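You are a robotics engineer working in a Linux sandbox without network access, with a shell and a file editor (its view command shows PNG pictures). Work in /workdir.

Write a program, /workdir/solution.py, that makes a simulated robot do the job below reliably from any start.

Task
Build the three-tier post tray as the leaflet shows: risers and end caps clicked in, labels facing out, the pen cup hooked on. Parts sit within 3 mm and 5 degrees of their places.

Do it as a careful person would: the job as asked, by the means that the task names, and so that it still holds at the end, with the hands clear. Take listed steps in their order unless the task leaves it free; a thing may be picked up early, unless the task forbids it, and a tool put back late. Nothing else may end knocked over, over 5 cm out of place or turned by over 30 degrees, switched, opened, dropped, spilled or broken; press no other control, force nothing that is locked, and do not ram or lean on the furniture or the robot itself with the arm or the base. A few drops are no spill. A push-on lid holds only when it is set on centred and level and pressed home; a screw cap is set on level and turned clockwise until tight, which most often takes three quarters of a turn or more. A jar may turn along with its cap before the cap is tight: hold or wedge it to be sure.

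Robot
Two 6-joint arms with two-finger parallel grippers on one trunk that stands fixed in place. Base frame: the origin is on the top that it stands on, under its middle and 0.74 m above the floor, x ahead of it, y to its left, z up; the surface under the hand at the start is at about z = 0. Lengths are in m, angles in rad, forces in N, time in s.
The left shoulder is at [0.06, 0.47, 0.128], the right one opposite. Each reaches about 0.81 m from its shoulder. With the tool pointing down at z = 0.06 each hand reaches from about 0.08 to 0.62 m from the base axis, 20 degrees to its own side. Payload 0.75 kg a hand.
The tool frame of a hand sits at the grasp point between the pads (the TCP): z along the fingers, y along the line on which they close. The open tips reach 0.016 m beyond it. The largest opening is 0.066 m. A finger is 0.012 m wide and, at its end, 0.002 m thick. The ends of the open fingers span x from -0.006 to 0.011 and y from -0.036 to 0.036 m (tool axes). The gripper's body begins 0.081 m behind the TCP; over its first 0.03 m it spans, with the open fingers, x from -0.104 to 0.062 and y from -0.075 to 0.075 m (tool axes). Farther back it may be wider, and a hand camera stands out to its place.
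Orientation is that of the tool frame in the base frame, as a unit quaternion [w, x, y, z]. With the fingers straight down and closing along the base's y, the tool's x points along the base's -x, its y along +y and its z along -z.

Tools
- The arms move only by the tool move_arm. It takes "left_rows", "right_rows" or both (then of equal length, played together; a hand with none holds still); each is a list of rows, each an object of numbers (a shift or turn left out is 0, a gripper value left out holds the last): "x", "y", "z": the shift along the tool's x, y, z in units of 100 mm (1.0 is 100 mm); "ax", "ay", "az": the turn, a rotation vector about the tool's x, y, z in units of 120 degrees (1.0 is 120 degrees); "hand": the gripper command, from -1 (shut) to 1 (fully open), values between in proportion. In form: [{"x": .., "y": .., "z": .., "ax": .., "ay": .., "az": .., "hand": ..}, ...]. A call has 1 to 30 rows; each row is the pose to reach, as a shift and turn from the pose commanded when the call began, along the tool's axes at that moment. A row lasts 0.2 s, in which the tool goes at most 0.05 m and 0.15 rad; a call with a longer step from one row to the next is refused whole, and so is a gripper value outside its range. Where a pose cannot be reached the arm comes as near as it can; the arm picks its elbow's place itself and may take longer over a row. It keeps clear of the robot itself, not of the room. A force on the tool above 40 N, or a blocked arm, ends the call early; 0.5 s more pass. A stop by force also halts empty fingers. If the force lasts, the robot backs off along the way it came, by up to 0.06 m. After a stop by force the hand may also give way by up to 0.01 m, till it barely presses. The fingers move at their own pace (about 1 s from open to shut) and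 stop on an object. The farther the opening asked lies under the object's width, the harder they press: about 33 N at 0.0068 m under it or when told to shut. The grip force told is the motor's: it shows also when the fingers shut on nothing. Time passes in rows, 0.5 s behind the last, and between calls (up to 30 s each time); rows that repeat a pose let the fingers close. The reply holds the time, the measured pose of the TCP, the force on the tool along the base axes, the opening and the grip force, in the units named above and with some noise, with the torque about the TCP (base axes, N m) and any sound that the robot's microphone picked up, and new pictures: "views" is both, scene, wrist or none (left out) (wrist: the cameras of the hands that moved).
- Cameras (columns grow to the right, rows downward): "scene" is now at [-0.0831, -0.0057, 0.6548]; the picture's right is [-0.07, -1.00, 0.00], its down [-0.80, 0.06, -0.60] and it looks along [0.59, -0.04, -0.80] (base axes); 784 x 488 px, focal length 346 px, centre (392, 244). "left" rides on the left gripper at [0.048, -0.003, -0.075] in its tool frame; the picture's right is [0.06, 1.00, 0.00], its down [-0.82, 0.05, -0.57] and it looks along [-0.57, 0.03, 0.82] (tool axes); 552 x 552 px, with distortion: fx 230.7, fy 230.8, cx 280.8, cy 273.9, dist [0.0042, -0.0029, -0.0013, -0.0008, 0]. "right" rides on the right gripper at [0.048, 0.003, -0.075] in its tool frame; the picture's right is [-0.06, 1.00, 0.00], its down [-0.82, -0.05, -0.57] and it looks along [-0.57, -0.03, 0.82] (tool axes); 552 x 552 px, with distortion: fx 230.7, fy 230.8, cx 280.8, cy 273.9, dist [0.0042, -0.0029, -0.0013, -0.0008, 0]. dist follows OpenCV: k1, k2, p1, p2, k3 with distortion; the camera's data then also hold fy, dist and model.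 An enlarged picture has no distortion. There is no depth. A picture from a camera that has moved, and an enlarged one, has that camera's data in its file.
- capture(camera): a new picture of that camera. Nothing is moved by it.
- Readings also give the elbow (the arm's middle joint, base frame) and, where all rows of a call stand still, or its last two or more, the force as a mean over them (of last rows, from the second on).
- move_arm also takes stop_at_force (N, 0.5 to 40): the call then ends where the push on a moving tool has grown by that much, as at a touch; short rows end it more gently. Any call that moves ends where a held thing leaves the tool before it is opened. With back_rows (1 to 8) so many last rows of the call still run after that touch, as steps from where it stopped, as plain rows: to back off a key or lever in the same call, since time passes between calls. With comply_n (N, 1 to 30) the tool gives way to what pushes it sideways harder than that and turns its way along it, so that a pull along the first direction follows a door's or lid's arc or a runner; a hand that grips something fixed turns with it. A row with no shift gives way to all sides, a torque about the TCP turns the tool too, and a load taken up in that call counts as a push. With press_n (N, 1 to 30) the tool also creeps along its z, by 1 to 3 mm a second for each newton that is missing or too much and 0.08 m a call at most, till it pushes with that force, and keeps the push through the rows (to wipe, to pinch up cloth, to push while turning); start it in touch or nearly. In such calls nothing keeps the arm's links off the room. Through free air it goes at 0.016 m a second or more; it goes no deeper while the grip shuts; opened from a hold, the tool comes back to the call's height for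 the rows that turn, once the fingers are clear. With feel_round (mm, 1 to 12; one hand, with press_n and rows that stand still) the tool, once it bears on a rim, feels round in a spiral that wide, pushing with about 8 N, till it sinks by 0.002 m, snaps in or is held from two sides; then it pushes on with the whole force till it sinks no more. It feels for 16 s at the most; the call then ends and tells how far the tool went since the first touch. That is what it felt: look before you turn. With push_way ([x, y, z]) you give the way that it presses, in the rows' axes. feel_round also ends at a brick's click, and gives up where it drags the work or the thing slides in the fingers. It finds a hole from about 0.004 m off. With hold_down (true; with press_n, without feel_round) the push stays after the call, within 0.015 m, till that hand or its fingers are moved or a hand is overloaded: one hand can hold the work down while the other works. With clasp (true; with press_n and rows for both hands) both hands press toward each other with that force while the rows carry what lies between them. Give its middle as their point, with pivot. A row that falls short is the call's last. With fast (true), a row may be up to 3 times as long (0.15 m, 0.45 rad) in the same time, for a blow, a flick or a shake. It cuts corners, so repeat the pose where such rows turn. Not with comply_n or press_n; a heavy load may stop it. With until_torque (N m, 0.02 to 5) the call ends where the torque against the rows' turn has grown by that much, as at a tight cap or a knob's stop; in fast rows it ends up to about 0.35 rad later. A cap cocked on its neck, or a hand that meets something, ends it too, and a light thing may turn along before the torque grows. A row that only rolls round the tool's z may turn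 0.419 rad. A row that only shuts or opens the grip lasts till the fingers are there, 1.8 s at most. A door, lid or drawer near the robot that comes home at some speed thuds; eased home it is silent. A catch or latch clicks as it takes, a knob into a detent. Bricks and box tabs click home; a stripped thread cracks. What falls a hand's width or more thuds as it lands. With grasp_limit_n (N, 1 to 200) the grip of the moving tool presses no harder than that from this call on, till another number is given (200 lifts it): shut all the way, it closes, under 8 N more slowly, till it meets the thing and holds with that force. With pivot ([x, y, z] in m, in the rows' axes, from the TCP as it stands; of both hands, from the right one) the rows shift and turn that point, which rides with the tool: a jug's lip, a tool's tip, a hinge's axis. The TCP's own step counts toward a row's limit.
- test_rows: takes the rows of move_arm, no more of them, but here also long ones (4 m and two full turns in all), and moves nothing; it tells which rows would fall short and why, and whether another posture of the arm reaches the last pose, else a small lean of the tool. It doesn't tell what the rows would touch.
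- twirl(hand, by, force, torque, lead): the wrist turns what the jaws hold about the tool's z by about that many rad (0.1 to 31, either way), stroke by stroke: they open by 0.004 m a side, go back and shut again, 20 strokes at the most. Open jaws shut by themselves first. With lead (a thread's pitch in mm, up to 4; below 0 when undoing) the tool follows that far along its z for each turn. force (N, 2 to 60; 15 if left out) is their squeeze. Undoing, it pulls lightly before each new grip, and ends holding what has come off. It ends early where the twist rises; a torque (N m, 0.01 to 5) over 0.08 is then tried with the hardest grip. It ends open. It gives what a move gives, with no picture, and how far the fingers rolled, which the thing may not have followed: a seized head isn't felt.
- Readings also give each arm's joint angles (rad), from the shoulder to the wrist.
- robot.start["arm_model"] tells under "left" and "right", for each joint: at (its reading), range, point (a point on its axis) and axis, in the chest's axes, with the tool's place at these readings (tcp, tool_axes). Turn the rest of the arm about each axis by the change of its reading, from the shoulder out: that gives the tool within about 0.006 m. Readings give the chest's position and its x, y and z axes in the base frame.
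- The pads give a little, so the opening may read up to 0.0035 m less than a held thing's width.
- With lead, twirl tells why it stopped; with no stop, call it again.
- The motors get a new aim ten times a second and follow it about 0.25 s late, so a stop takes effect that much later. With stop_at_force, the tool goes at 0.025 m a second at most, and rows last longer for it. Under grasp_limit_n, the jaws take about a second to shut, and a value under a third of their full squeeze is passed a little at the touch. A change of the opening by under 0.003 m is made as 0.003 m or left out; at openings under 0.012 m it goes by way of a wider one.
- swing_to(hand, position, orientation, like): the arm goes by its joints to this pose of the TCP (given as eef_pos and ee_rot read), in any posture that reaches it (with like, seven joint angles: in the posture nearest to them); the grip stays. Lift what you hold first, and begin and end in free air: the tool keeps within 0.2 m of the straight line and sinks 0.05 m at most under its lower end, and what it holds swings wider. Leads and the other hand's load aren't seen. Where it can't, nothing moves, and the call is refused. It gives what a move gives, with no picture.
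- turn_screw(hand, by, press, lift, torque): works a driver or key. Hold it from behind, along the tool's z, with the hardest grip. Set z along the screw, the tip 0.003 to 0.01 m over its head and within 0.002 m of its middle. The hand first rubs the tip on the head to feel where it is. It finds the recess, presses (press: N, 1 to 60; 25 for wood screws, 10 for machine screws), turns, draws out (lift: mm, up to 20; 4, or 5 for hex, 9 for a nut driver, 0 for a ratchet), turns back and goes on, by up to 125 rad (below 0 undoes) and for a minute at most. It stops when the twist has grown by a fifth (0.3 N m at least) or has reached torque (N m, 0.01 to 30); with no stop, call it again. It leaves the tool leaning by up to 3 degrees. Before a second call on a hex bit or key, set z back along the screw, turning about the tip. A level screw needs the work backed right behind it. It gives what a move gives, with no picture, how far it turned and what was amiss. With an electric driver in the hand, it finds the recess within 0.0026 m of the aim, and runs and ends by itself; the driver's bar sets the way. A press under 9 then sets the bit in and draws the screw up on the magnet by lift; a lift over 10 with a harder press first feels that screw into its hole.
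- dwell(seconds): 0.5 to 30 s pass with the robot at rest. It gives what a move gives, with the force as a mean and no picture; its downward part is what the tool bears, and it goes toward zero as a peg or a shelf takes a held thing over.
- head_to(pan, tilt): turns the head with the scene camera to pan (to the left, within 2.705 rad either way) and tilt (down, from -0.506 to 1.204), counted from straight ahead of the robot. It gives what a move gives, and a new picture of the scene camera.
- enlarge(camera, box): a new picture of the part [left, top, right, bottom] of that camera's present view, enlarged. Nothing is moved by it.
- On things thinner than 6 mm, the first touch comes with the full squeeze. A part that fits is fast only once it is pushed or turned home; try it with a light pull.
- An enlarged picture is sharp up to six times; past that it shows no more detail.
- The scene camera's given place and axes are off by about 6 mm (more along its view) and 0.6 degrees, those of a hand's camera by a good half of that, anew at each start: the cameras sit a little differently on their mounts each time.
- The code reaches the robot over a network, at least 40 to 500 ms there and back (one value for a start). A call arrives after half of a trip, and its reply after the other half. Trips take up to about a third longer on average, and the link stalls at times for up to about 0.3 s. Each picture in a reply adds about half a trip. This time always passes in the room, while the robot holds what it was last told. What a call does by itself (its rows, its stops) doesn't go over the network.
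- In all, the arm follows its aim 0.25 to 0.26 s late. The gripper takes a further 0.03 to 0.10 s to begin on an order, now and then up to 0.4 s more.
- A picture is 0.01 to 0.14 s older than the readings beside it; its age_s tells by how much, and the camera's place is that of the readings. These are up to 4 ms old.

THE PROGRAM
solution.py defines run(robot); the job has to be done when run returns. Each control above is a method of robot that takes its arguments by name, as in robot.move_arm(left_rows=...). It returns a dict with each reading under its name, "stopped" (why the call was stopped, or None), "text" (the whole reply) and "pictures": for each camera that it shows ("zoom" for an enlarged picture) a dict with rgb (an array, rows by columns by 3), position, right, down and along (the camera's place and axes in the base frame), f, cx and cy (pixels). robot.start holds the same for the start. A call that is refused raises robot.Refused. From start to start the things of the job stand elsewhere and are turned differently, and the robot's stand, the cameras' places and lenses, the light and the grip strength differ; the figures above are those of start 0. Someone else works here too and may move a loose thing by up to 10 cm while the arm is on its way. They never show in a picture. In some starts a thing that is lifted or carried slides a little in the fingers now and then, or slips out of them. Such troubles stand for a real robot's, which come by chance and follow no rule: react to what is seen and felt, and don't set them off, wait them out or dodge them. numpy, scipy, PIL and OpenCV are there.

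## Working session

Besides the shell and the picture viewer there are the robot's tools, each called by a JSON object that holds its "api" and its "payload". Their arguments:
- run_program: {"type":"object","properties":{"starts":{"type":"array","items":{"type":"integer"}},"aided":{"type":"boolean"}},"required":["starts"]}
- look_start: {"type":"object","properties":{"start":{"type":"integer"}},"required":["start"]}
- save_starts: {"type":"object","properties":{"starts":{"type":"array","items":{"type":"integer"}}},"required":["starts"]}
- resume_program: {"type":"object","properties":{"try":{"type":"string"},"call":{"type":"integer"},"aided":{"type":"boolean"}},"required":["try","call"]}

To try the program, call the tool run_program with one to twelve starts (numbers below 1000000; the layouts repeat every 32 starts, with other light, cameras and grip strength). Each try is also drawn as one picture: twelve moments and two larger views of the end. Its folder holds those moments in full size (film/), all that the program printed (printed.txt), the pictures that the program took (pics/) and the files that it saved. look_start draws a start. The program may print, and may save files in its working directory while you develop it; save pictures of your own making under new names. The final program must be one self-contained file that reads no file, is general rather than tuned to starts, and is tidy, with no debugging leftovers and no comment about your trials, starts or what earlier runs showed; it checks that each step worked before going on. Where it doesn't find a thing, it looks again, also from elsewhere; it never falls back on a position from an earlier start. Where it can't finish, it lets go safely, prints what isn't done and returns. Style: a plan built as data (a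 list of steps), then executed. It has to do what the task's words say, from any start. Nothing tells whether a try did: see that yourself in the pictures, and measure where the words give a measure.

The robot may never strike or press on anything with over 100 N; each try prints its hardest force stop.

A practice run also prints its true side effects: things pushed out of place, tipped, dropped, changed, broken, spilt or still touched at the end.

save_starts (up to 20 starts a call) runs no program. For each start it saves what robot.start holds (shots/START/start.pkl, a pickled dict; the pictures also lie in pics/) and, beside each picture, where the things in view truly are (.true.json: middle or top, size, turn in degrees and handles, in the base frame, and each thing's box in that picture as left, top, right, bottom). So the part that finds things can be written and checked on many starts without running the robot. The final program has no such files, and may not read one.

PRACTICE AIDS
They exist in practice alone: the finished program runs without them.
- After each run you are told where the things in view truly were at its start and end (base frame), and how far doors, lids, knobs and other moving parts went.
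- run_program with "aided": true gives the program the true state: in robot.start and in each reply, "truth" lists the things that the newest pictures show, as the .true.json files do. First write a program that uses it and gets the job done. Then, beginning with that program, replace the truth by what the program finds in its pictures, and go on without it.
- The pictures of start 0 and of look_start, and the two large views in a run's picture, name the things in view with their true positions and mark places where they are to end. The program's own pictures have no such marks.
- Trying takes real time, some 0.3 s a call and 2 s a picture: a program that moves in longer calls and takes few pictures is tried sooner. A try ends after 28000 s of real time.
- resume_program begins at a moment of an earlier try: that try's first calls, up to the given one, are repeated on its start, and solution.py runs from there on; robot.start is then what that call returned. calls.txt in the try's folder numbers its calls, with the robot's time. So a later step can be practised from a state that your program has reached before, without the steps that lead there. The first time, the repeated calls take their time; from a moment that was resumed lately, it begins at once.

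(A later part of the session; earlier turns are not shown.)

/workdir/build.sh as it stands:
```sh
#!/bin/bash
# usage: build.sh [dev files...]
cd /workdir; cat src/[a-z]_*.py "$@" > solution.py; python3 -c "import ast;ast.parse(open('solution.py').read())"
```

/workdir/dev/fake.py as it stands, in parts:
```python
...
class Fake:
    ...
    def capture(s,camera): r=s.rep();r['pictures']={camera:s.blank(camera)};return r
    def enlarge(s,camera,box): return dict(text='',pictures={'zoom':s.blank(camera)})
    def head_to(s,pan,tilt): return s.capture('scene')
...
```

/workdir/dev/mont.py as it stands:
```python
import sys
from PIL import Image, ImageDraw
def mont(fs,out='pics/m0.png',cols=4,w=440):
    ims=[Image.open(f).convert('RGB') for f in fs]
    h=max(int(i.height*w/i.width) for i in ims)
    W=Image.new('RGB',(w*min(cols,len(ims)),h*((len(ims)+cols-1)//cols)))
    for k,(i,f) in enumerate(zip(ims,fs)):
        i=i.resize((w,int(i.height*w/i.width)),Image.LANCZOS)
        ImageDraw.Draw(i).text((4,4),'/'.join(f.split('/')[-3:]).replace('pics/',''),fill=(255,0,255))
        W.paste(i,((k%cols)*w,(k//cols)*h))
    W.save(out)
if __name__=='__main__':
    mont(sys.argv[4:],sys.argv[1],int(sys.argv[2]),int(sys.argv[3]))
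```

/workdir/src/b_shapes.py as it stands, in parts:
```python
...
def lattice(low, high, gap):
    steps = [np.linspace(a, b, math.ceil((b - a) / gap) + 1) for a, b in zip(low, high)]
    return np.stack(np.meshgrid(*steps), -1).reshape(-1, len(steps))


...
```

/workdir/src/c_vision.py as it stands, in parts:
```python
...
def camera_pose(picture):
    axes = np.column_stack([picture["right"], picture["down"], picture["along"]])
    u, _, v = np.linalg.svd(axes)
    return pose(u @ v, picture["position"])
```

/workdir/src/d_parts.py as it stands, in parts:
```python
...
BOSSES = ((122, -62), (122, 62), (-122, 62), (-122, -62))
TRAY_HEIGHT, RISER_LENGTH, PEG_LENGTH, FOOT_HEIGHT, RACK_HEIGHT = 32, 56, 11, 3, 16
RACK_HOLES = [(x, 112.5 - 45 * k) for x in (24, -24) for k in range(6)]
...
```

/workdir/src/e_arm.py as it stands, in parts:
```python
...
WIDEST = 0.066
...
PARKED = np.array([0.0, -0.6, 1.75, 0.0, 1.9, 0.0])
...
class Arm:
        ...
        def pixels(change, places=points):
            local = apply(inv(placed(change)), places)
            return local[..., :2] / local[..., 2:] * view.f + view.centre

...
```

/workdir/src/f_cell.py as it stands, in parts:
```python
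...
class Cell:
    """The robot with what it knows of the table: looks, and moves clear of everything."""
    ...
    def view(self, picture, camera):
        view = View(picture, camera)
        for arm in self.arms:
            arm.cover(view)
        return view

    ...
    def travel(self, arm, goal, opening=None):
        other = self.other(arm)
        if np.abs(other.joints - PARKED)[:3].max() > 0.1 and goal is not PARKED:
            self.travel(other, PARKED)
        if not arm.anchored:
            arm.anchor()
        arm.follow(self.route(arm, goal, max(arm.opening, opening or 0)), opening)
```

View /workdir/runs/013_start4/film.png

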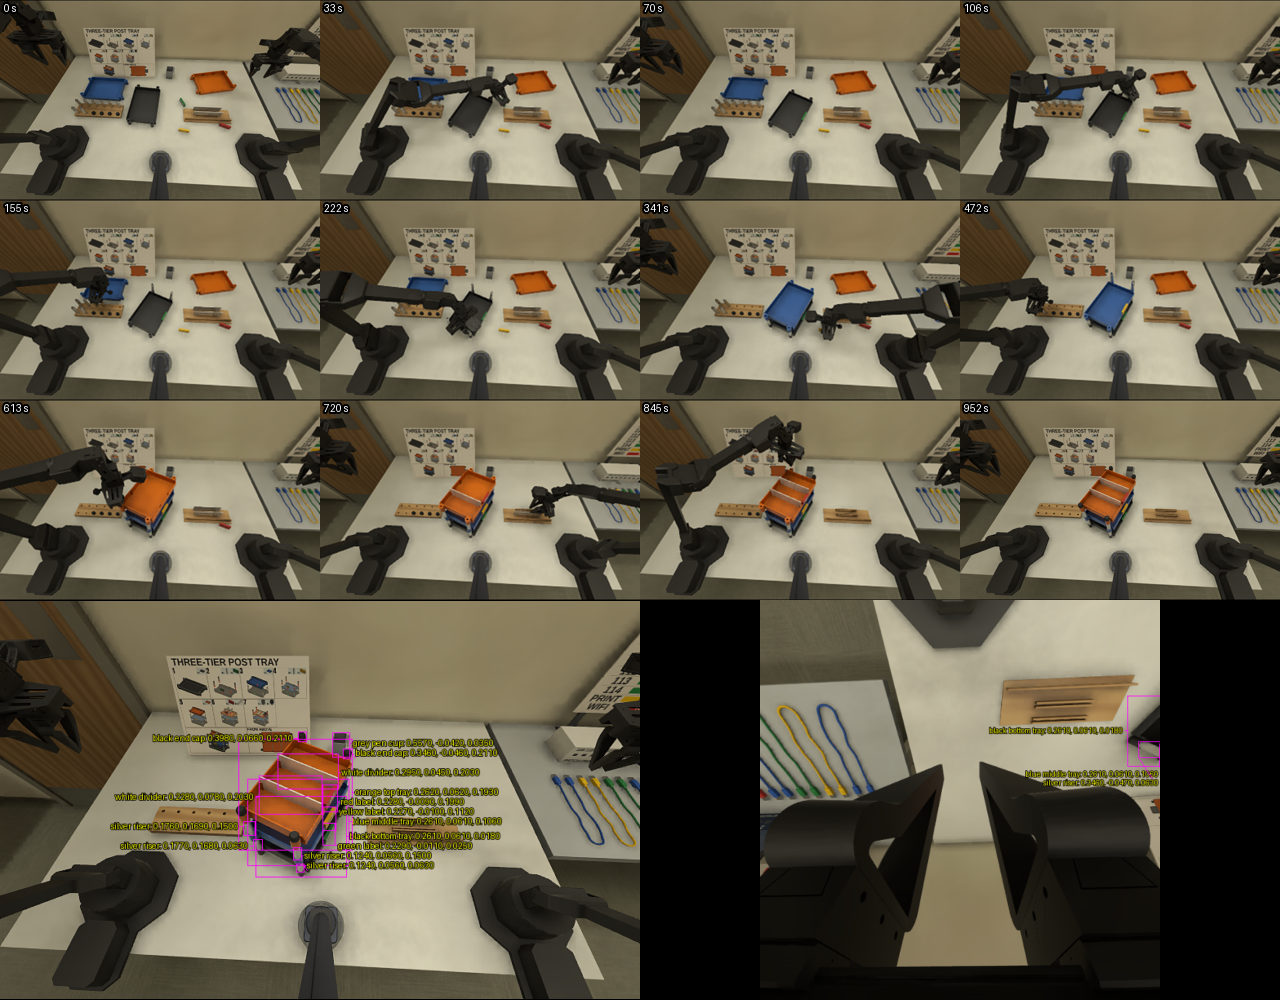

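```bash
cd /workdir; grep -v "settle\|hover\|near\|  at \|grip" runs/013_start4/printed.txt | cut -c1-190 | sed -n 20,215p
```

```text
  snap False [[39.64, 0.28]] [0.7 0.4 -0.8 0.7 0.4 -1.0]
[[35.11, 0.3]] [1.0 0.2 -0.5 1.0 0.1 -0.8]
== r5 call 57 ['left', '[0.0 0.0 16.0 0.0 157.1 0.0]', 0.88] 0.5197
  lifted [-0.6 -0.9 -4.5] 0.02 [[25.44, 0.66]] [-1.1 0.0 -0.9 0.0 0.2 -0.0] 0.0144
  look [[25.44, 0.61], [109.83, 0.82]] [-1.8 -0.0 21.8]
  look [[25.44, 0.6], [111.98, 0.82]] [0.2 1.0 20.0]
  lined True [0.4 -0.0 15.3]
  down [-0.6 0.7 8.1] [-2.6 3.5 1.5]
  down [-0.4 1.1 3.1] [0.2 -0.2 1.3]
  home [0.4 0.1 -0.2] [0.8 -0.4 4.8]
  look [[25.04, 0.56], [112.53, 0.8]] [0.8 -0.4 0.0]
  pushed [-1.4 0.7 -7.6] [1.3 -2.4 20.7]
  snap False [[20.64, 0.65]] [0.9 -0.2 0.4]
  press look [[14.4, 0.58]]
  press 6.0 [0.1 -0.7 0.5] [2.3 -4.6 13.0] 0.0091
   #92 t=116 heard: snap
  press 14.0 [-0.5 -0.0 -0.7] [3.1 -4.3 22.0] 0.0091
  pressed True [[14.16, 0.49]] [0.8 -0.2 0.3]
== r4 call 95 ['left', '[0.0 0.0 16.0 0.0 162.8 0.0]', 0.81] 0.6194
  lifted [-0.4 -0.7 -3.6] 0.02 [[20.4, 0.46]] [-0.1 0.0 1.1 -0.0 0.3 0.0] 0.0144
  look [[20.4, 0.56], [129.5, 0.66]] [-0.9 0.8 25.4]
  look [[20.4, 0.54], [128.31, 0.66]] [0.2 -0.3 16.4]
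  lined True [0.2 -0.4 12.6]
  down [1.0 0.1 8.9] [0.8 -0.6 2.5]
  down [1.0 0.2 4.7] [-0.1 -0.1 1.7]
  home [0.7 -0.2 0.4] [0.1 -0.2 1.8]
  look [[20.4, 0.54], [118.77, 0.62]] [0.7 0.2 0.8]
   #114 t=143 heard: snap
  pushed [-0.2 0.8 -1.6] [0.9 -1.5 20.2]
  snap True [[16.64, 0.57]] [0.0 0.3 -0.0]
== r3 call 118 ['left', '[0.0 0.0 16.0 0.0 157.1 0.0]', 0.83] 1.0808
  lifted [0.2 -0.7 -4.0] 0.02 [[22.96, 0.48]] [-0.2 0.1 -0.2 0.0 0.7 -0.0] 0.0144
  look [[24.48, 0.62], [91.58, 0.55]] [-2.2 1.2 26.8]
  look [[24.88, 0.65], [88.86, 0.52]] [-1.3 -0.2 18.2]
  lined True [0.4 0.8 13.7]
  down [2.0 0.2 10.9] [-2.6 1.2 11.1]
  down [3.3 -0.2 10.8] [-2.7 3.8 18.8]
  nudged [3.3 0.0 10.7] [-0.5 1.0 8.6]
  look [[24.48, 0.54], [93.24, 0.52]] [3.3 0.0 10.6]
  look [[24.48, 0.61], [89.87, 0.51]] [0.1 -1.0 18.4]
  lined True [0.4 -0.7 15.1]
  down [0.2 0.6 7.3] [0.5 -0.8 1.6]
  down [-0.0 0.4 2.5] [0.1 -1.4 1.9]
  home [0.7 -0.2 0.6] [-2.3 1.5 11.5]
  look [[24.08, 0.61], [87.86, 0.44]] [0.6 0.0 0.8]
   #145 t=185 heard: snap
  pushed [-2.8 -1.7 -4.4] [6.3 -3.1 17.9]
  snap True [[19.68, 0.6]] [-0.2 0.2 -0.2]
== r2 call 149 ['left', '[0.0 0.0 16.0 0.0 157.1 0.0]', 0.81] 0.8512
  lifted [-0.1 -0.8 -3.8] 0.02 [[24.08, 0.57]] [-0.6 -0.1 0.2 -0.3 0.7 0.1] 0.0144
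  look [[23.28, 0.68], [90.22, 0.73]] [-0.4 -2.4 24.5]
  look [[24.08, 0.69], [92.28, 0.69]] [1.5 -0.0 17.1]
  lined True [-0.0 -0.3 14.4]
  down [-1.1 0.4 9.1] [0.0 -1.7 2.8]
  down [-0.7 0.4 5.2] [0.5 -0.2 2.0]
  home [-0.5 -0.7 0.6] [0.2 0.1 5.4]
  look [[23.68, 0.61], [89.37, 0.66]] [-0.2 -0.6 0.7]
  pushed [1.2 4.0 -2.2] [-1.1 -3.8 19.7]
  snap False [[20.64, 0.64]] [0.1 -0.6 0.9]
  press look [[12.96, 0.54]]
  press 6.0 [-1.3 2.4 -0.4] [-0.5 -3.1 13.8] 0.0091
  press 14.0 [-1.3 2.7 -0.5] [-0.3 -1.7 20.5] 0.0091
   #184 t=247 heard: snap
  press 22.0 [-2.0 2.8 -1.5] [0.2 -3.1 29.2] 0.0091
  pressed True [[13.84, 0.57]] [0.2 -0.4 0.8]
== blue call 187 ['left', '[-0.8 -78.5 25.0 0.0 174.3 0.0]', 0.98] 0.145
  lifted [-0.7 -0.4 -6.4] 0.1937 [[78.48, 0.46]] [-3.7 0.5 0.5 0.8 0.8 0.1] 0.003
  watch [[256.03, 0.45]] [-0.8 0.6 1.6 0.9 -0.3 0.0]
  look [[72.2, 0.36], [3.35, 0.52]] [-1.7 -2.6 35.7 -1.5 -2.6 36.0 -1.5 -2.1 35.5 -1.7 -2.1 35.2]
  watch [[139.91, 0.6], [110.27, 0.42]] [-1.7 -2.1 35.5 -1.6 -2.1 35.7 -1.6 -1.9 35.7 -1.7 -1.9 35.5]
  look [[73.18, 0.33], [0.0, 0.0]] [1.9 1.8 17.7 1.8 1.8 17.9 1.8 1.8 17.1 1.9 1.8 16.9]
  watch [[138.0, 0.59], [112.39, 0.41]] [1.7 2.0 17.1 1.4 2.0 17.1 1.4 1.3 16.2 1.7 1.3 16.2]
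  lined True [-0.0 0.1 13.3 0.3 0.1 14.1 0.3 0.7 13.9 -0.0 0.7 13.1]
  down [0.3 0.2 7.3 -0.0 0.2 7.3 -0.0 -0.5 6.2 0.3 -0.5 6.1] [2.1 -4.6 -0.7]
  down [-0.7 0.5 2.1 -1.0 0.5 2.2 -1.0 -0.1 2.1 -0.7 -0.1 2.0] [-0.1 0.8 0.4]
  home [-0.6 0.9 -1.9 -0.8 0.9 -1.7 -0.8 0.6 -1.9 -0.6 0.6 -2.1] [0.0 -1.7 3.4]
  look [[73.09, 0.35], [0.0, 0.0]] [-0.4 0.7 -1.3 -0.4 0.7 -1.1 -0.4 0.8 -1.6 -0.4 0.8 -1.9]
  watch [[136.41, 0.61], [103.76, 0.39]] [-0.5 0.6 -1.0 -0.5 0.6 -0.7 -0.5 0.6 -1.3 -0.5 0.6 -1.6]
  pushed [-0.5 0.5 -0.9 -0.5 0.5 -0.9 -0.5 0.5 -2.0 -0.5 0.5 -2.0] [1.2 -4.4 11.3]
  snap False [[58.12, 0.65]] [0.4 0.6 -1.4 -0.3 0.6 -0.2 -0.3 -0.9 0.3 0.5 -0.9 -0.9]
[[349.61, 0.75], [132.08, 0.41]] [-0.6 0.3 -0.9 -0.7 0.3 -0.6 -0.7 0.0 -0.5 -0.6 0.0 -0.8]
  press look [[72.23, 0.37]]
  press 6.0 [-0.7 -0.0 0.2] [1.2 0.2 12.2] 0.0116
  press 12.3333 [-0.7 -0.0 0.1] [1.8 1.6 19.1] 0.0116
  press 18.6667 [-0.8 -0.2 -0.0] [2.0 -0.4 24.1] 0.0116
  press 25.0 [-0.7 -0.3 -0.3] [4.8 3.7 34.9] 0.0118
  pressed False
  press look [[68.33, 0.49]]
  press 6.0 [-0.0 0.4 0.4] [0.1 2.3 12.6] 0.012
  press 12.3333 [-0.1 0.3 0.4] [1.7 -0.8 22.9] 0.0118
  press 18.6667 [-0.3 0.3 0.3] [1.4 2.0 27.9] 0.0118
  press 25.0 [-0.3 0.3 0.3] [1.2 0.7 31.9] 0.0118
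  pressed False
[[381.88, 0.74]] [-0.5 0.5 -1.2 -0.5 0.4 -0.8 -0.5 0.3 -1.3 -0.5 0.3 -1.6]
== yellow call 243 ['right', '[-0.4 0.0 25.0 0.0 174.3 0.0]', 1.08] 0.117
  lifted [0.7 0.2 -3.9] 0.02 [[32.0, 0.39]] [-0.9 -0.2 0.3 -0.2 -0.3 -0.0] 0.0074
  look [[35.46, 0.39], [69.66, 0.55]] [-1.9 0.6 36.1 -1.9 0.7 35.8]
  look [[35.41, 0.4], [77.98, 0.57]] [0.5 0.9 21.5 0.5 0.9 21.5]
  lined True [-0.4 0.6 18.4 -0.4 0.7 18.4]
  down [-0.1 -0.4 11.6 -0.1 -0.3 11.6] [-0.8 0.6 3.2]
  down [-0.2 -0.4 7.0 -0.2 -0.2 6.9] [-0.4 1.6 2.3]
  home [-0.3 -0.2 -0.0 -0.3 0.1 -0.1] [-0.2 0.8 5.0]
  look [[31.41, 0.44], [84.63, 0.59]] [-0.1 0.3 0.1 -0.1 0.5 0.0]
  pushed [-0.4 0.2 0.0 -0.4 0.4 -0.2] [-1.8 -5.3 10.4]
  snap False [[39.61, 0.52]] [-0.4 -0.1 0.1 -0.4 -0.1 -0.2]
[[85.58, 0.51]] [-0.4 -0.1 -0.6 -0.4 0.2 -0.9]
== r1 call 271 ['left', '[0.0 0.0 16.0 0.0 151.4 0.0]', 0.91] 0.4336
  lifted [2.1 -1.3 -3.2] 0.02 [[24.0, 0.43]] [0.0 0.2 -0.9 0.4 0.2 -0.2] 0.0143
  look [[28.88, 0.69], [104.8, 0.73]] [0.8 -2.0 28.8]
  look [[28.96, 0.68], [112.59, 0.73]] [0.9 0.8 17.9]
  lined True [-0.3 0.4 14.0]
  down [-0.1 0.1 8.8] [2.5 -6.4 1.8]
  down [0.7 -0.2 6.1] [0.3 -0.6 1.4]
  home [1.0 -0.5 0.5] [1.4 -2.4 4.3]
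  look [[28.48, 0.66], [117.11, 0.68]] [1.2 -0.5 0.3]
  pushed [-1.9 0.0 -5.0] [1.5 -1.6 21.6]
  snap False [[26.08, 0.63]] [0.5 -0.2 0.5]
  press look [[20.4, 0.66]]
  press 6.0 [-0.4 -0.5 0.6] [1.2 -1.7 12.6] 0.0093
   #309 t=423 heard: snap
  press 14.0 [-1.1 -0.3 -0.7] [-1.0 2.5 16.1] 0.0093
  pressed True [[20.0, 0.61]] [0.6 -0.2 0.2]
== r0 call 312 ['left', '[0.0 0.0 16.0 0.0 157.1 0.0]', 0.79] 0.5532
  lifted [-0.7 0.0 -3.2] 0.02 [[24.08, 0.51]] [1.0 0.2 0.1 0.4 1.0 -0.2] 0.0144
  look [[24.48, 0.7], [135.48, 0.65]] [-1.1 -2.6 21.9]
  look [[24.48, 0.68], [132.68, 0.65]] [-0.3 -0.8 17.8]
  lined True [-0.4 -0.3 13.7]
  down [-0.3 -1.5 10.0] [0.1 1.1 3.5]
  down [-0.2 -0.7 5.0] [1.4 -1.7 2.7]
  home [0.8 -0.7 0.4] [-0.3 -0.4 4.1]
  look [[23.68, 0.66], [130.56, 0.62]] [0.8 -0.4 0.2]
   #333 t=459 heard: snap
  pushed [-1.2 1.1 -6.8] [-1.0 2.3 17.0]
  snap True [[19.6, 0.61]] [0.3 0.1 -0.1]
== r7 call 337 ['left', '[0.0 0.0 16.0 0.0 157.1 0.0]', 0.77] 0.3824
  lifted [1.0 0.5 -3.8] 0.02 [[23.68, 0.59]] [0.7 0.1 1.3 0.3 0.5 -0.1] 0.0144
  look [[24.08, 0.57], [86.12, 0.52]] [-0.4 -0.8 25.2]
  look [[23.92, 0.54], [82.24, 0.49]] [-0.2 -0.9 19.2]
  lined True [-0.2 0.0 13.8]
  down [-0.1 0.5 7.6] [-0.9 -0.5 2.7]
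  down [0.4 0.3 3.6] [0.8 -0.9 2.8]
  home [0.6 -0.2 -0.2] [-0.8 0.2 6.4]
  look [[20.16, 0.57], [69.51, 0.43]] [0.7 -0.2 -0.3]
   #357 t=494 heard: snap
  pushed [-0.6 0.4 -2.4] [2.3 -2.9 19.4]
  snap True [[18.08, 0.57]] [-0.2 0.5 -1.2]
== r6 call 361 ['left', '[0.0 0.0 16.0 0.0 157.1 0.0]', 0.83] 0.864
  lifted [-0.5 -0.4 -3.4] 0.02 [[24.48, 0.58]] [0.0 0.2 -1.0 0.2 0.4 -0.1] 0.0144
  look [[15.36, 0.83], [93.77, 0.74]] [0.5 -1.8 29.1]
  look [[16.96, 0.78], [88.34, 0.71]] [-0.8 -0.2 17.7]
  lined True [-0.7 -0.1 13.2]
  down [0.0 -0.2 7.3] [-0.4 -0.5 3.1]
  down [-1.1 0.6 3.2] [0.1 -1.6 2.5]
  home [-0.3 -0.5 0.4] [0.5 0.9 8.3]
  look [[16.56, 0.8], [91.05, 0.64]] [-0.0 -0.9 0.2]
   #381 t=532 heard: snap
  pushed [-0.3 0.9 -3.1] [0.3 -7.4 20.7]
  snap True [[17.76, 0.79]] [-0.5 0.5 -0.3]
== orange call 385 ['right', '[111.5 -1.2 26.8 -118.0 118.0 17.8]', 2.02] 0.4545
  lifted [-0.3 -0.3 -5.3] 0.0815 [[119.78, 0.48]] [-1.6 0.1 0.2 1.2 -0.5 -0.2] 0.003
  watch [[433.24, 0.54]] [-1.6 0.0 0.2 1.2 -0.5 -0.2]
  look [[108.62, 0.44], [3.24, 0.65]] [-1.9 1.2 32.8 -3.5 1.2 31.6 -3.4 -1.9 31.9 -1.9 -1.8 33.1]
  watch [[367.51, 0.54], [113.47, 0.32]] [-2.2 2.1 31.6 -3.4 2.1 30.7 -3.4 -0.4 29.8 -2.2 -0.4 30.7]
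  look [[111.95, 0.44], [6.24, 0.76]] [0.7 -1.6 18.8 1.4 -1.6 18.7 1.4 -0.4 18.1 0.7 -0.4 18.2]
  watch [[365.71, 0.55], [113.8, 0.33]] [0.9 -1.1 18.4 1.9 -1.1 18.6 1.9 0.7 18.1 0.9 0.7 17.9]
  lined True [0.5 -0.4 14.2 0.4 -0.4 14.2 0.4 -0.5 14.1 0.5 -0.5 14.1]
  down [0.7 0.1 8.6 0.8 0.1 8.4 0.8 0.3 8.3 0.7 0.3 8.5] [8.1 11.8 1.0]
  down [0.5 -0.1 4.7 0.7 -0.1 4.3 0.7 0.2 4.4 0.5 0.2 4.7] [7.9 12.2 3.0]
  home [0.3 -0.6 -0.5 0.7 -0.6 -0.6 0.7 0.2 -0.6 0.3 0.2 -0.5] [8.0 11.9 1.7]
  look [[109.1, 0.45], [4.8, 0.78]] [0.2 -1.0 0.5 0.5 -1.0 0.4 0.5 -0.5 0.6 0.2 -0.5 0.7]
  watch [[372.23, 0.53], [112.59, 0.31]] [0.6 -0.5 -0.2 0.8 -0.5 -0.3 0.8 -0.0 -0.4 0.6 -0.0 -0.4]
  pushed [0.4 -1.1 -1.0 0.7 -1.1 -0.9 0.7 -0.5 -1.3 0.5 -0.5 -1.3] [3.7 7.6 12.1]
  snap False [[103.57, 0.47]] [-0.3 -1.5 0.8 0.3 -1.5 -0.2 0.3 -0.3 -2.1 -0.3 -0.3 -1.1]
[[424.75, 0.59], [112.61, 0.33]] [0.1 -0.8 -0.5 0.6 -0.8 -1.0 0.6 0.0 -1.5 0.1 0.0 -1.0]
  press look [[119.98, 0.4]]
  press 6.0 [1.1 -1.0 1.0] [-0.3 0.1 13.1] 0.012
  press 12.3333 [1.1 -1.1 0.8] [-3.7 -3.5 17.0] 0.012
  press 18.6667 [1.1 -1.1 0.7] [-2.1 -2.4 23.4] 0.012
  press 25.0 [0.9 -1.7 0.6] [-6.2 -6.3 27.1] 0.012
  pressed False
  press look [[83.07, 0.43]]
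  press 6.0 [-1.0 1.4 0.4] [0.9 -1.4 12.8] 0.0118
  press 12.3333 [-1.0 1.5 0.5] [1.7 0.3 17.3] 0.0116
  press 18.6667 [-1.2 1.5 0.3] [1.3 -2.0 26.6] 0.0116
  press 25.0 [-1.4 1.5 0.2] [1.3 -3.8 34.8] 0.0116
  pressed False
[[464.92, 0.58]] [0.3 -0.5 -0.7 0.5 -0.5 -1.2 0.5 0.0 -1.7 0.3 0.0 -1.2]
== red call 447 ['right', '[0.8 0.0 29.0 -0.0 -174.3 -0.0]', 1.8] 0.0847
  lifted [-0.2 -0.1 -4.6] 0.02 [[27.05, 0.34]] [0.0 -0.2 -0.1 -0.2 0.4 -0.2] 0.0074
  look [[29.75, 0.54], [89.65, 0.59]] [-3.7 0.0 27.4 -3.7 0.3 27.3]
  look [[30.32, 0.51], [87.03, 0.57]] [-0.5 0.0 19.3 -0.5 -0.3 19.3]
  lined True [-0.6 -0.6 15.3 -0.6 -0.6 15.3]
  down [-0.7 1.0 13.2 -0.7 1.2 13.2] [2.5 8.6 3.4]
  down [-1.5 1.3 7.2 -1.5 1.5 7.0] [3.8 10.5 2.6]
  home [-1.0 1.8 0.1 -1.0 1.8 -0.0] [2.9 10.7 4.2]
  look [[30.17, 0.55], [95.96, 0.53]] [-1.2 0.4 -0.3 -1.2 0.4 -0.3]
```

```bash
cd /workdir; grep -v "settle\|hover\|near\|  at \|grip" runs/013_start4/printed.txt | cut -c1-190 | sed -n 216,290p; ls runs/013_start4/pics | wc -l; grep -c settle runs/013_start4/printed.txt; awk '{print $4}' runs/013_start4/calls.txt | sort | uniq -c
```

```text
  pushed [-1.2 0.5 -0.5 -1.2 0.5 -0.6] [-2.7 -4.9 9.2]
  snap False [[28.42, 0.62]] [-0.6 0.3 -0.9 -0.6 0.4 -1.0]
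[[45.02, 0.41]] [-1.4 0.6 0.2 -1.4 0.6 -0.4]
== d1 call 474 ['right', '[-0.0 -1.9 38.5 -111.2 111.2 28.4]', 1.79] 0.1142
  lifted [-1.0 0.3 -3.6] 0.02 [[60.74, 0.29]] [-0.9 -0.2 0.1 -0.2 0.2 0.1] 0.0017
  look [[69.6, 0.15], [115.67, 0.58]] [0.0 0.6 43.9 -1.5 0.5 43.1]
  watch [[40.2, 0.77], [238.56, 0.49]] [-0.0 1.1 44.8 -0.9 1.1 43.0]
  look [[67.6, 0.17], [100.02, 0.6]] [-0.0 0.1 36.1 -0.0 0.1 36.5]
  watch [[43.4, 0.76], [221.33, 0.54]] [0.1 -0.3 36.3 0.1 -0.3 36.2]
  lined True [-1.0 0.3 31.8 -0.1 0.3 32.1]
  down [-1.2 0.4 25.2 -1.2 0.4 26.2] [2.5 10.5 2.7]
  down [-0.2 -1.0 18.5 -0.3 -1.0 17.7] [0.1 0.1 1.6]
  home [-0.5 0.5 0.8 -0.2 0.5 2.4] [3.2 8.9 4.0]
  look [[70.2, 0.25], [57.83, 0.42]] [0.3 0.7 1.1 0.5 0.7 3.0]
  watch [[40.0, 0.76], [221.18, 0.51]] [0.1 0.7 1.3 0.3 0.7 2.8]
  pushed [-0.2 1.0 -0.2 0.0 1.0 1.6] [0.5 2.9 11.1]
  snap False [[62.8, 0.46]] [0.2 -0.0 -0.7 -0.5 -0.0 -0.0]
[[230.4, 0.74]] [0.3 0.9 -0.1 0.1 0.9 0.1]
== d-1 call 506 ['right', '[-0.0 -1.9 38.5 -111.2 111.2 28.4]', 1.66] 0.1202
  lifted [0.6 -0.1 -3.7] 0.02 [[72.39, 0.27]] [-1.8 -0.1 -0.7 -0.1 -0.3 -0.2] 0.0017
  look [[69.0, 0.17], [86.39, 0.58]] [-3.5 1.6 39.1 -5.4 1.6 39.7]
  watch [[64.8, 0.62], [299.14, 0.54]] [-3.6 1.5 39.3 -5.3 1.5 39.5]
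  look [[67.6, 0.19], [78.0, 0.61]] [-1.2 0.5 36.9 -1.8 0.5 35.7]
  watch [[63.2, 0.63], [301.05, 0.55]] [-1.3 0.5 37.0 -1.8 0.5 35.7]
  lined True [0.1 0.5 31.0 0.2 0.5 31.3]
  down [0.0 0.1 27.0 0.1 0.1 26.8] [4.6 10.7 2.7]
  down [0.3 0.9 24.4 0.4 0.9 24.7] [3.7 8.2 2.4]
  nudged [0.2 -0.2 19.2 0.2 -0.2 16.6] [-1.5 -5.0 0.0]
  home [0.6 0.5 -0.1 0.6 0.5 -0.4] [3.5 8.9 2.7]
  look [[72.6, 0.24], [46.27, 0.48]] [1.7 1.7 -0.5 2.2 1.7 -0.1]
  watch [[24.4, 0.76], [288.5, 0.54]] [1.6 2.6 -0.7 0.4 2.6 -0.1]
  pushed [1.4 2.4 -0.4 0.4 2.4 -0.5] [-2.4 -7.0 5.3]
  snap False [[61.8, 0.58]] [1.0 -0.0 -1.3 0.8 -0.0 -0.3]
[[146.8, 0.93]] [0.5 -0.1 -0.7 0.5 -0.1 -1.1]
== r8 call 541 ['left', '[-7.0 0.0 18.7 0.0 151.4 0.0]', 2.77] 1.0942
  lifted [-0.6 -1.0 -3.9] 0.02 [[29.6, 0.7]] [1.2 0.0 1.5 0.1 1.3 -0.1] 0.0184
  look [[29.6, 0.77], [137.07, 0.63]] [-0.5 -0.1 24.8]
  look [[31.6, 0.76], [144.36, 0.58]] [0.2 -0.7 18.1]
  lined True [0.1 -0.4 12.6]
  down [1.4 -0.7 11.2] [5.1 -8.0 2.5]
  down [2.2 -1.3 10.7] [3.9 -8.7 4.7]
  nudged [2.3 -1.3 10.5] [-2.3 5.7 2.5]
  look [[28.82, 0.72], [147.0, 0.56]] [2.6 -1.8 10.7]
  look [[31.6, 0.76], [145.39, 0.58]] [0.5 -0.4 17.3]
  lined True [0.7 -0.4 13.3]
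  down [1.6 -0.9 10.7] [4.8 -9.2 3.9]
  down [2.0 -1.6 10.7] [3.2 -7.2 3.6]
  nudged [1.7 -1.4 10.6] [-0.9 3.7 4.0]
  look [[28.61, 0.71], [147.24, 0.54]] [2.3 -1.6 10.1]
  look [[31.9, 0.77], [146.3, 0.58]] [1.3 0.3 16.9]
  lined True [0.7 -0.0 14.4]
  down [0.0 0.2 8.1] [5.4 -9.5 3.7]
  down [0.4 -0.1 5.4] [4.4 -9.1 2.3]
  home [0.8 -0.6 0.9] [4.8 -8.7 3.5]
  look [[27.9, 0.56], [141.68, 0.53]] [0.8 -0.7 0.8]
   #578 t=816 heard: snap
  pushed [0.6 -0.6 -1.1] [1.4 0.3 20.2]
  snap True [[26.05, 0.67]] [0.2 0.0 -0.1]
[[24.68, 0.69]] [0.6 -0.2 -0.5]
== r9 call 585 ['left', '[-4.3 0.0 19.9 0.0 162.8 0.0]', 2.04] 1.8504
  lifted [-0.1 0.1 -4.1] 0.02 [[22.6, 0.69]] [0.3 0.0 1.0 0.0 0.7 -0.0] 0.0184
  look [[22.21, 0.83], [142.85, 0.63]] [2.4 0.9 27.4]
  look [[22.18, 0.78], [143.33, 0.59]] [-0.3 -0.6 19.4]
  lined True [-0.2 0.3 15.3]
  down [0.1 0.1 9.4] [5.3 -7.0 3.2]
  down [0.4 -0.2 2.0] [5.1 -5.4 3.8]
  home [0.4 -0.3 0.2] [5.9 -8.6 4.4]
  look [[22.53, 0.5], [141.43, 0.55]] [0.5 -0.2 0.6]
   #604 t=855 heard: snap
  pushed [0.5 -0.2 -2.5] [7.0 -5.8 27.9]
  snap True [[24.47, 0.52]] [0.2 0.3 -0.3]
[[20.85, 0.71]] [0.2 0.3 -0.5]
== r10 call 611 ['left', '[-4.3 0.0 19.9 0.0 162.8 0.0]', 1.74] 2.5091
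  lifted [-0.3 0.9 -3.8] 0.02 [[24.6, 0.63]] [1.0 0.0 0.5 0.0 0.6 -0.0] 0.0186
  look [[23.17, 0.63], [168.67, 0.52]] [4.4 2.3 24.3]
420
144
    177 capture
     30 enlarge
    461 move_arm
      2 swing_to
```

```bash
cd /workdir; python3 dev/mont.py pics/m0.png 3 660 $(for i in 1 2 3 12 14 15 16 18 19 24 27 30; do echo shots/$i/pics/*scene.png; done); ls shots/1 shots/1/pics; cat shots/14/pics/*scene.true.json | head -c 1500
```

```text
shots/1:
pics
start.pkl

shots/1/pics:
000_left.json
000_left.png
000_left.true.json
000_right.json
000_right.png
000_right.true.json
000_scene.json
000_scene.png
000_scene.true.json
{"time_s": 0.0, "things": [{"name": "black bottom tray", "centre": [0.285, -0.042, 0.018], "size": [0.264, 0.16, 0.035], "yaw": -90.0, "tilt": 0, "foot_top_z": [0.0, 0.035], "box": [328, 178, 478, 264]}, {"name": "blue middle tray", "centre": [0.416, 0.256, 0.016], "size": [0.264, 0.16, 0.032], "yaw": -89.0, "tilt": 0, "foot_top_z": [0.0, 0.032], "box": [173, 135, 317, 213]}, {"name": "orange top tray", "centre": [0.488, -0.382, 0.016], "size": [0.264, 0.16, 0.032], "yaw": 73.0, "tilt": 0, "foot_top_z": [0.0, 0.032], "box": [486, 95, 621, 175]}, {"name": "green label", "centre": [0.165, -0.186, 0.014], "size": [0.054, 0.008, 0.028], "yaw": -101.0, "tilt": 0, "foot_top_z": [0.0, 0.028], "box": [470, 268, 505, 283]}, {"name": "yellow label", "centre": [0.176, -0.366, 0.004], "size": [0.054, 0.008, 0.028], "yaw": 36.0, "tilt": 90, "foot_top_z": [0.0, 0.008], "box": [569, 251, 603, 283]}, {"name": "red label", "centre": [0.18, -0.306, 0.014], "size": [0.054, 0.008, 0.028], "yaw": 100.0, "tilt": 0, "foot_top_z": [0.0, 0.028], "box": [536, 256, 571, 273]}, {"name": "white divider", "centre": [0.258, -0.35, 0.027], "size": [0.003, 0.152, 0.044], "yaw": 0.0, "tilt":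 0, "foot_top_z": [0.005, 0.049], "box": [525, 213, 615, 230]}, {"name": "white divider", "centre": [0.289, -0.35, 0.027], "size": [0.003, 0.152, 0.044], "yaw": 0.0, "tilt": 0, "foot_top_z": [0.005, 0.049], "box": [521, 198, 610, 216]}, {"name": "grey pen cup", "centre": [0.495, -0.159, 0.035], "size": [0.052, 0.052, 0.07]
```

View /workdir/pics/m0.png

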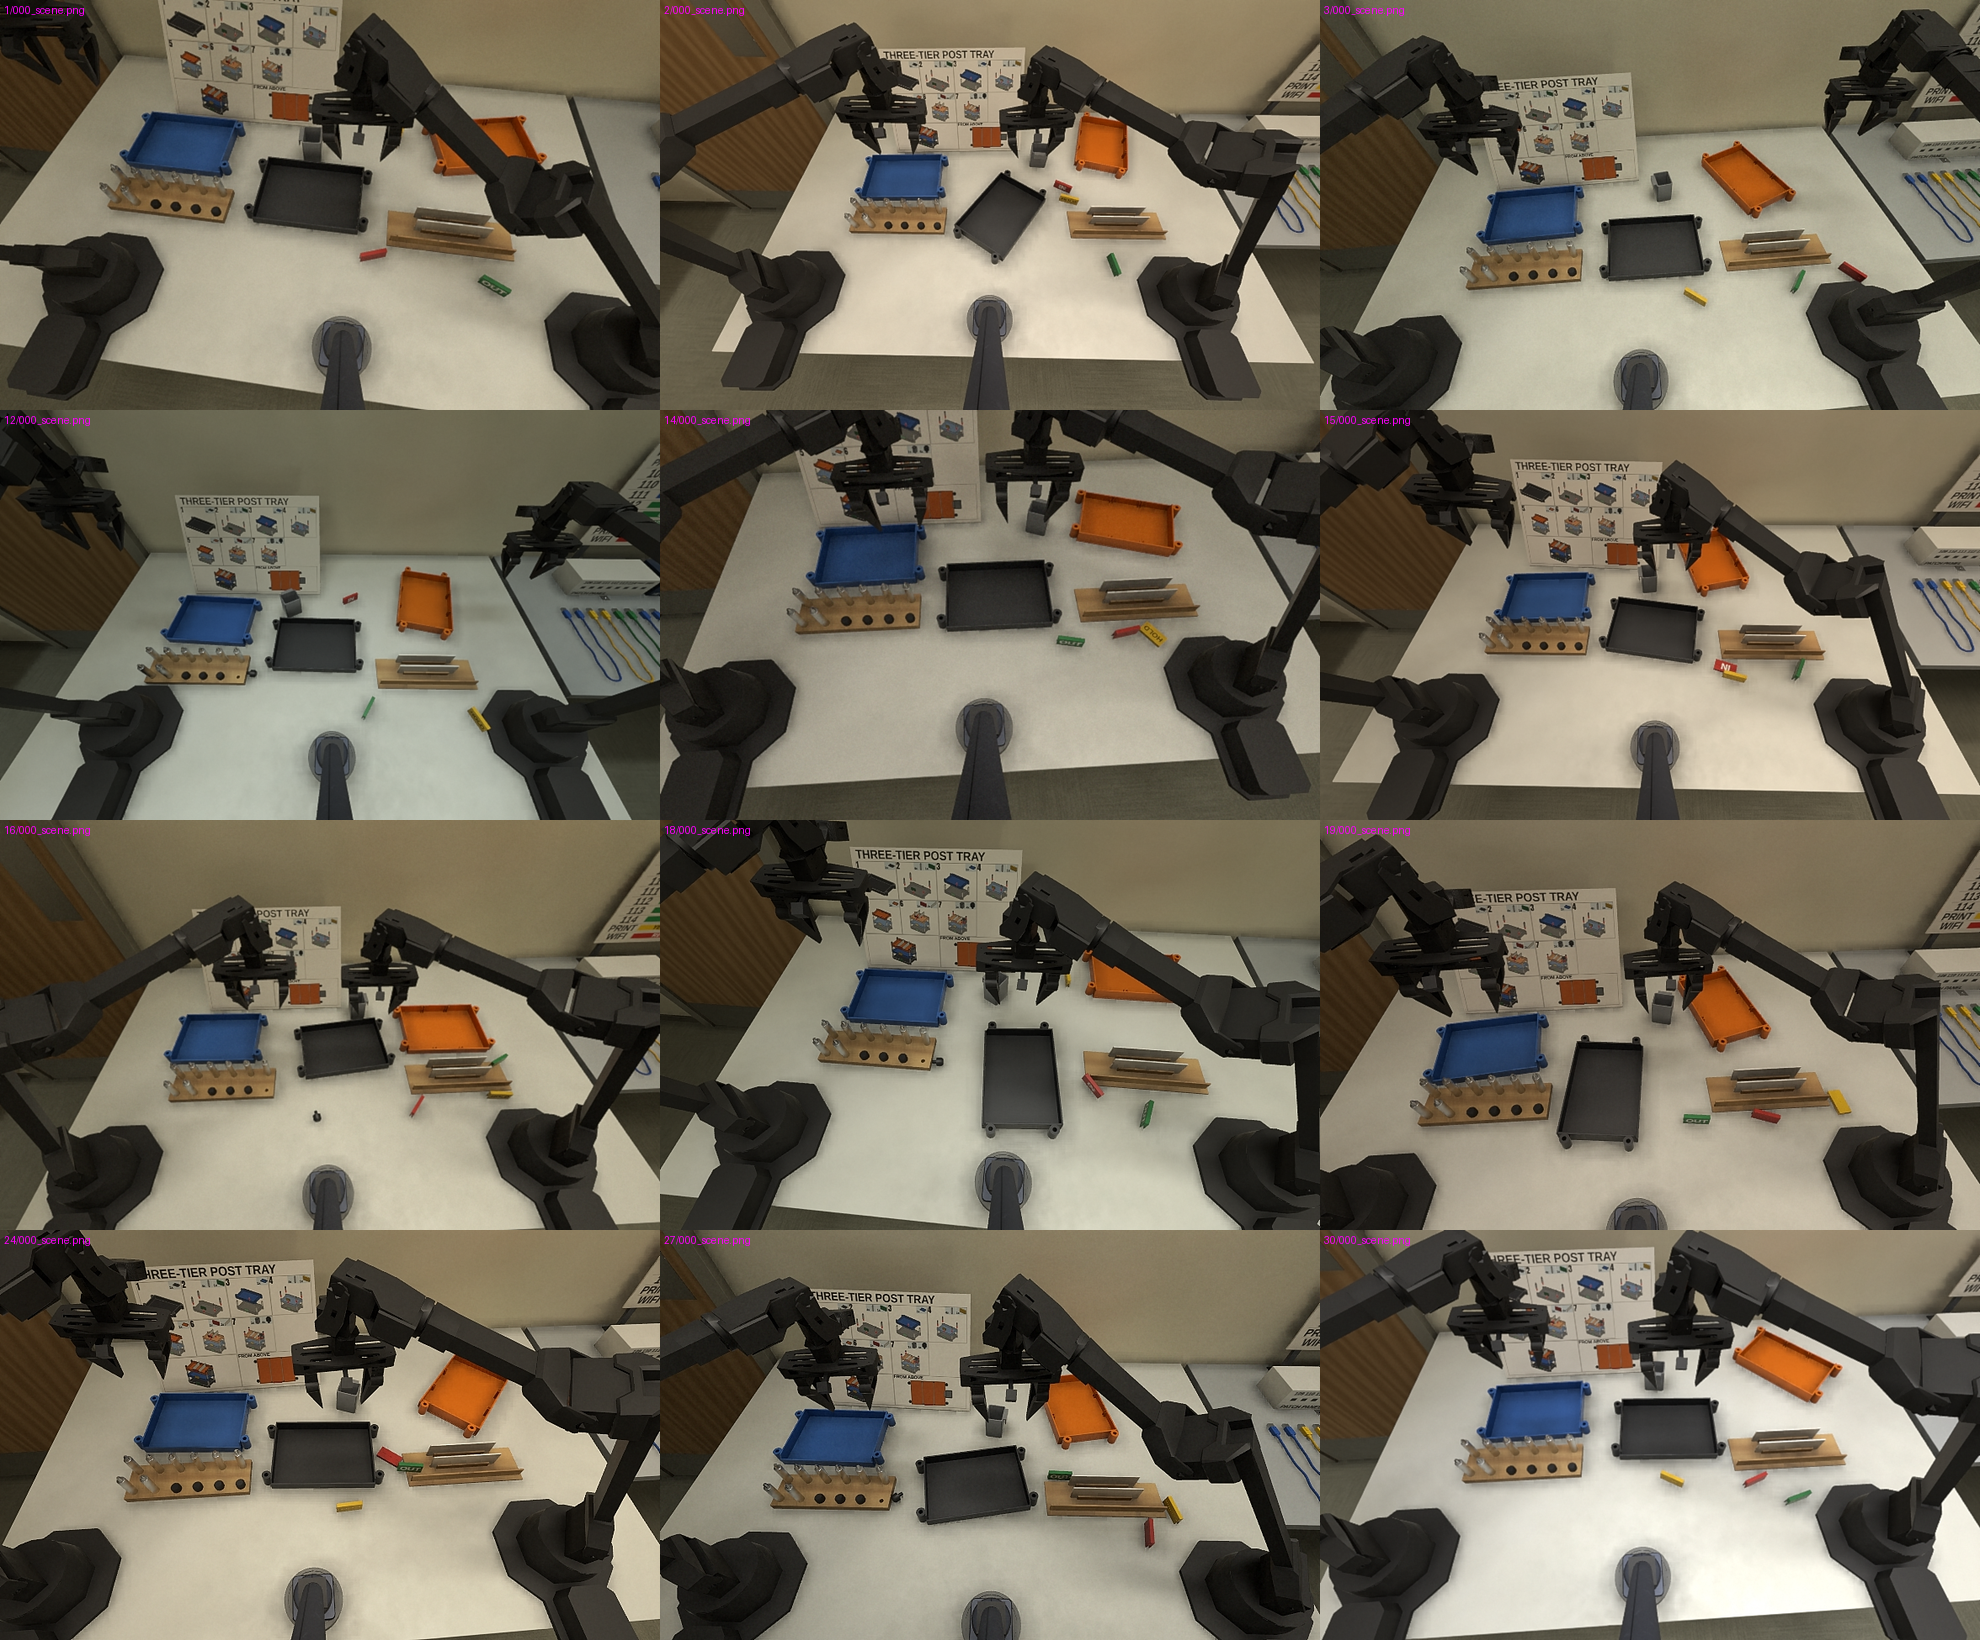

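```bash
cd /workdir; sed -i 's/= 32, 56, 11, 3, 16/= 32, 55, 11, 3, 16/' src/d_parts.py; cat > dev/x6.py <<'EOF'
def main(robot):
    c=Cell(robot)
    for a in c.arms: c.travel(a,PARKED,WIDEST)
    robot.head_to(pan=0.0,tilt=0.95)
    rep=robot.capture(camera='scene')
    v=c.view(rep['pictures']['scene'],c.eye);c.head.local=camera_pose(rep['pictures']['scene'])
    T=rep['truth'];T=T['things'] if isinstance(T,dict) else T
    out={'reply':{k:x for k,x in rep.items()},'zooms':[],'start':{k:x for k,x in robot.start.items()},'hands':{}}
    def zoom(p,h,most=6):
        P=np.array(p)+lattice(-np.array(h),np.array(h),1)
        px=np.clip(v.pixels(P)[0],0,v.size);z=np.clip((v.size/(np.ptp(px,axis=0)+16)).min(),1.01,most);s=np.rint(v.size/z)
        k=np.clip(np.rint((px.min(0)+px.max(0)-s)/2),0,v.size-s);box=[int(q) for q in(*k,*(k+s))]
        out['zooms'].append((box,robot.enlarge(camera='scene',box=box)['pictures']['zoom']))
    d=[t for t in T if 'divider' in t['name']][0]['centre']
    zoom([d[0],d[1],.02],[.07,.15,.02]);zoom([d[0],d[1]+.61,.03],[.06,.14,.04]);zoom([d[0],d[1]+.47,.0],[.02,.02,.02]);zoom([.17,.06,0],[.02,.02,.02]);zoom([.6,d[1]+.55,.15],[.03,.25,.17])
    for t in T:
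        if 'tray' in t['name']: zoom(t['centre'],[.12,.12,.02])
        if 'label' in t['name'] or 'cup' in t['name']: zoom(t['centre'],[.03,.03,.03])
    for a in c.arms: out['hands'][a.side]=robot.capture(camera=a.side)['pictures'][a.side]
    pickle.dump(out,open('survey.pkl','wb'))
EOF
./build.sh dev/devtools.py dev/x6.py
```

```text
(no output)
```

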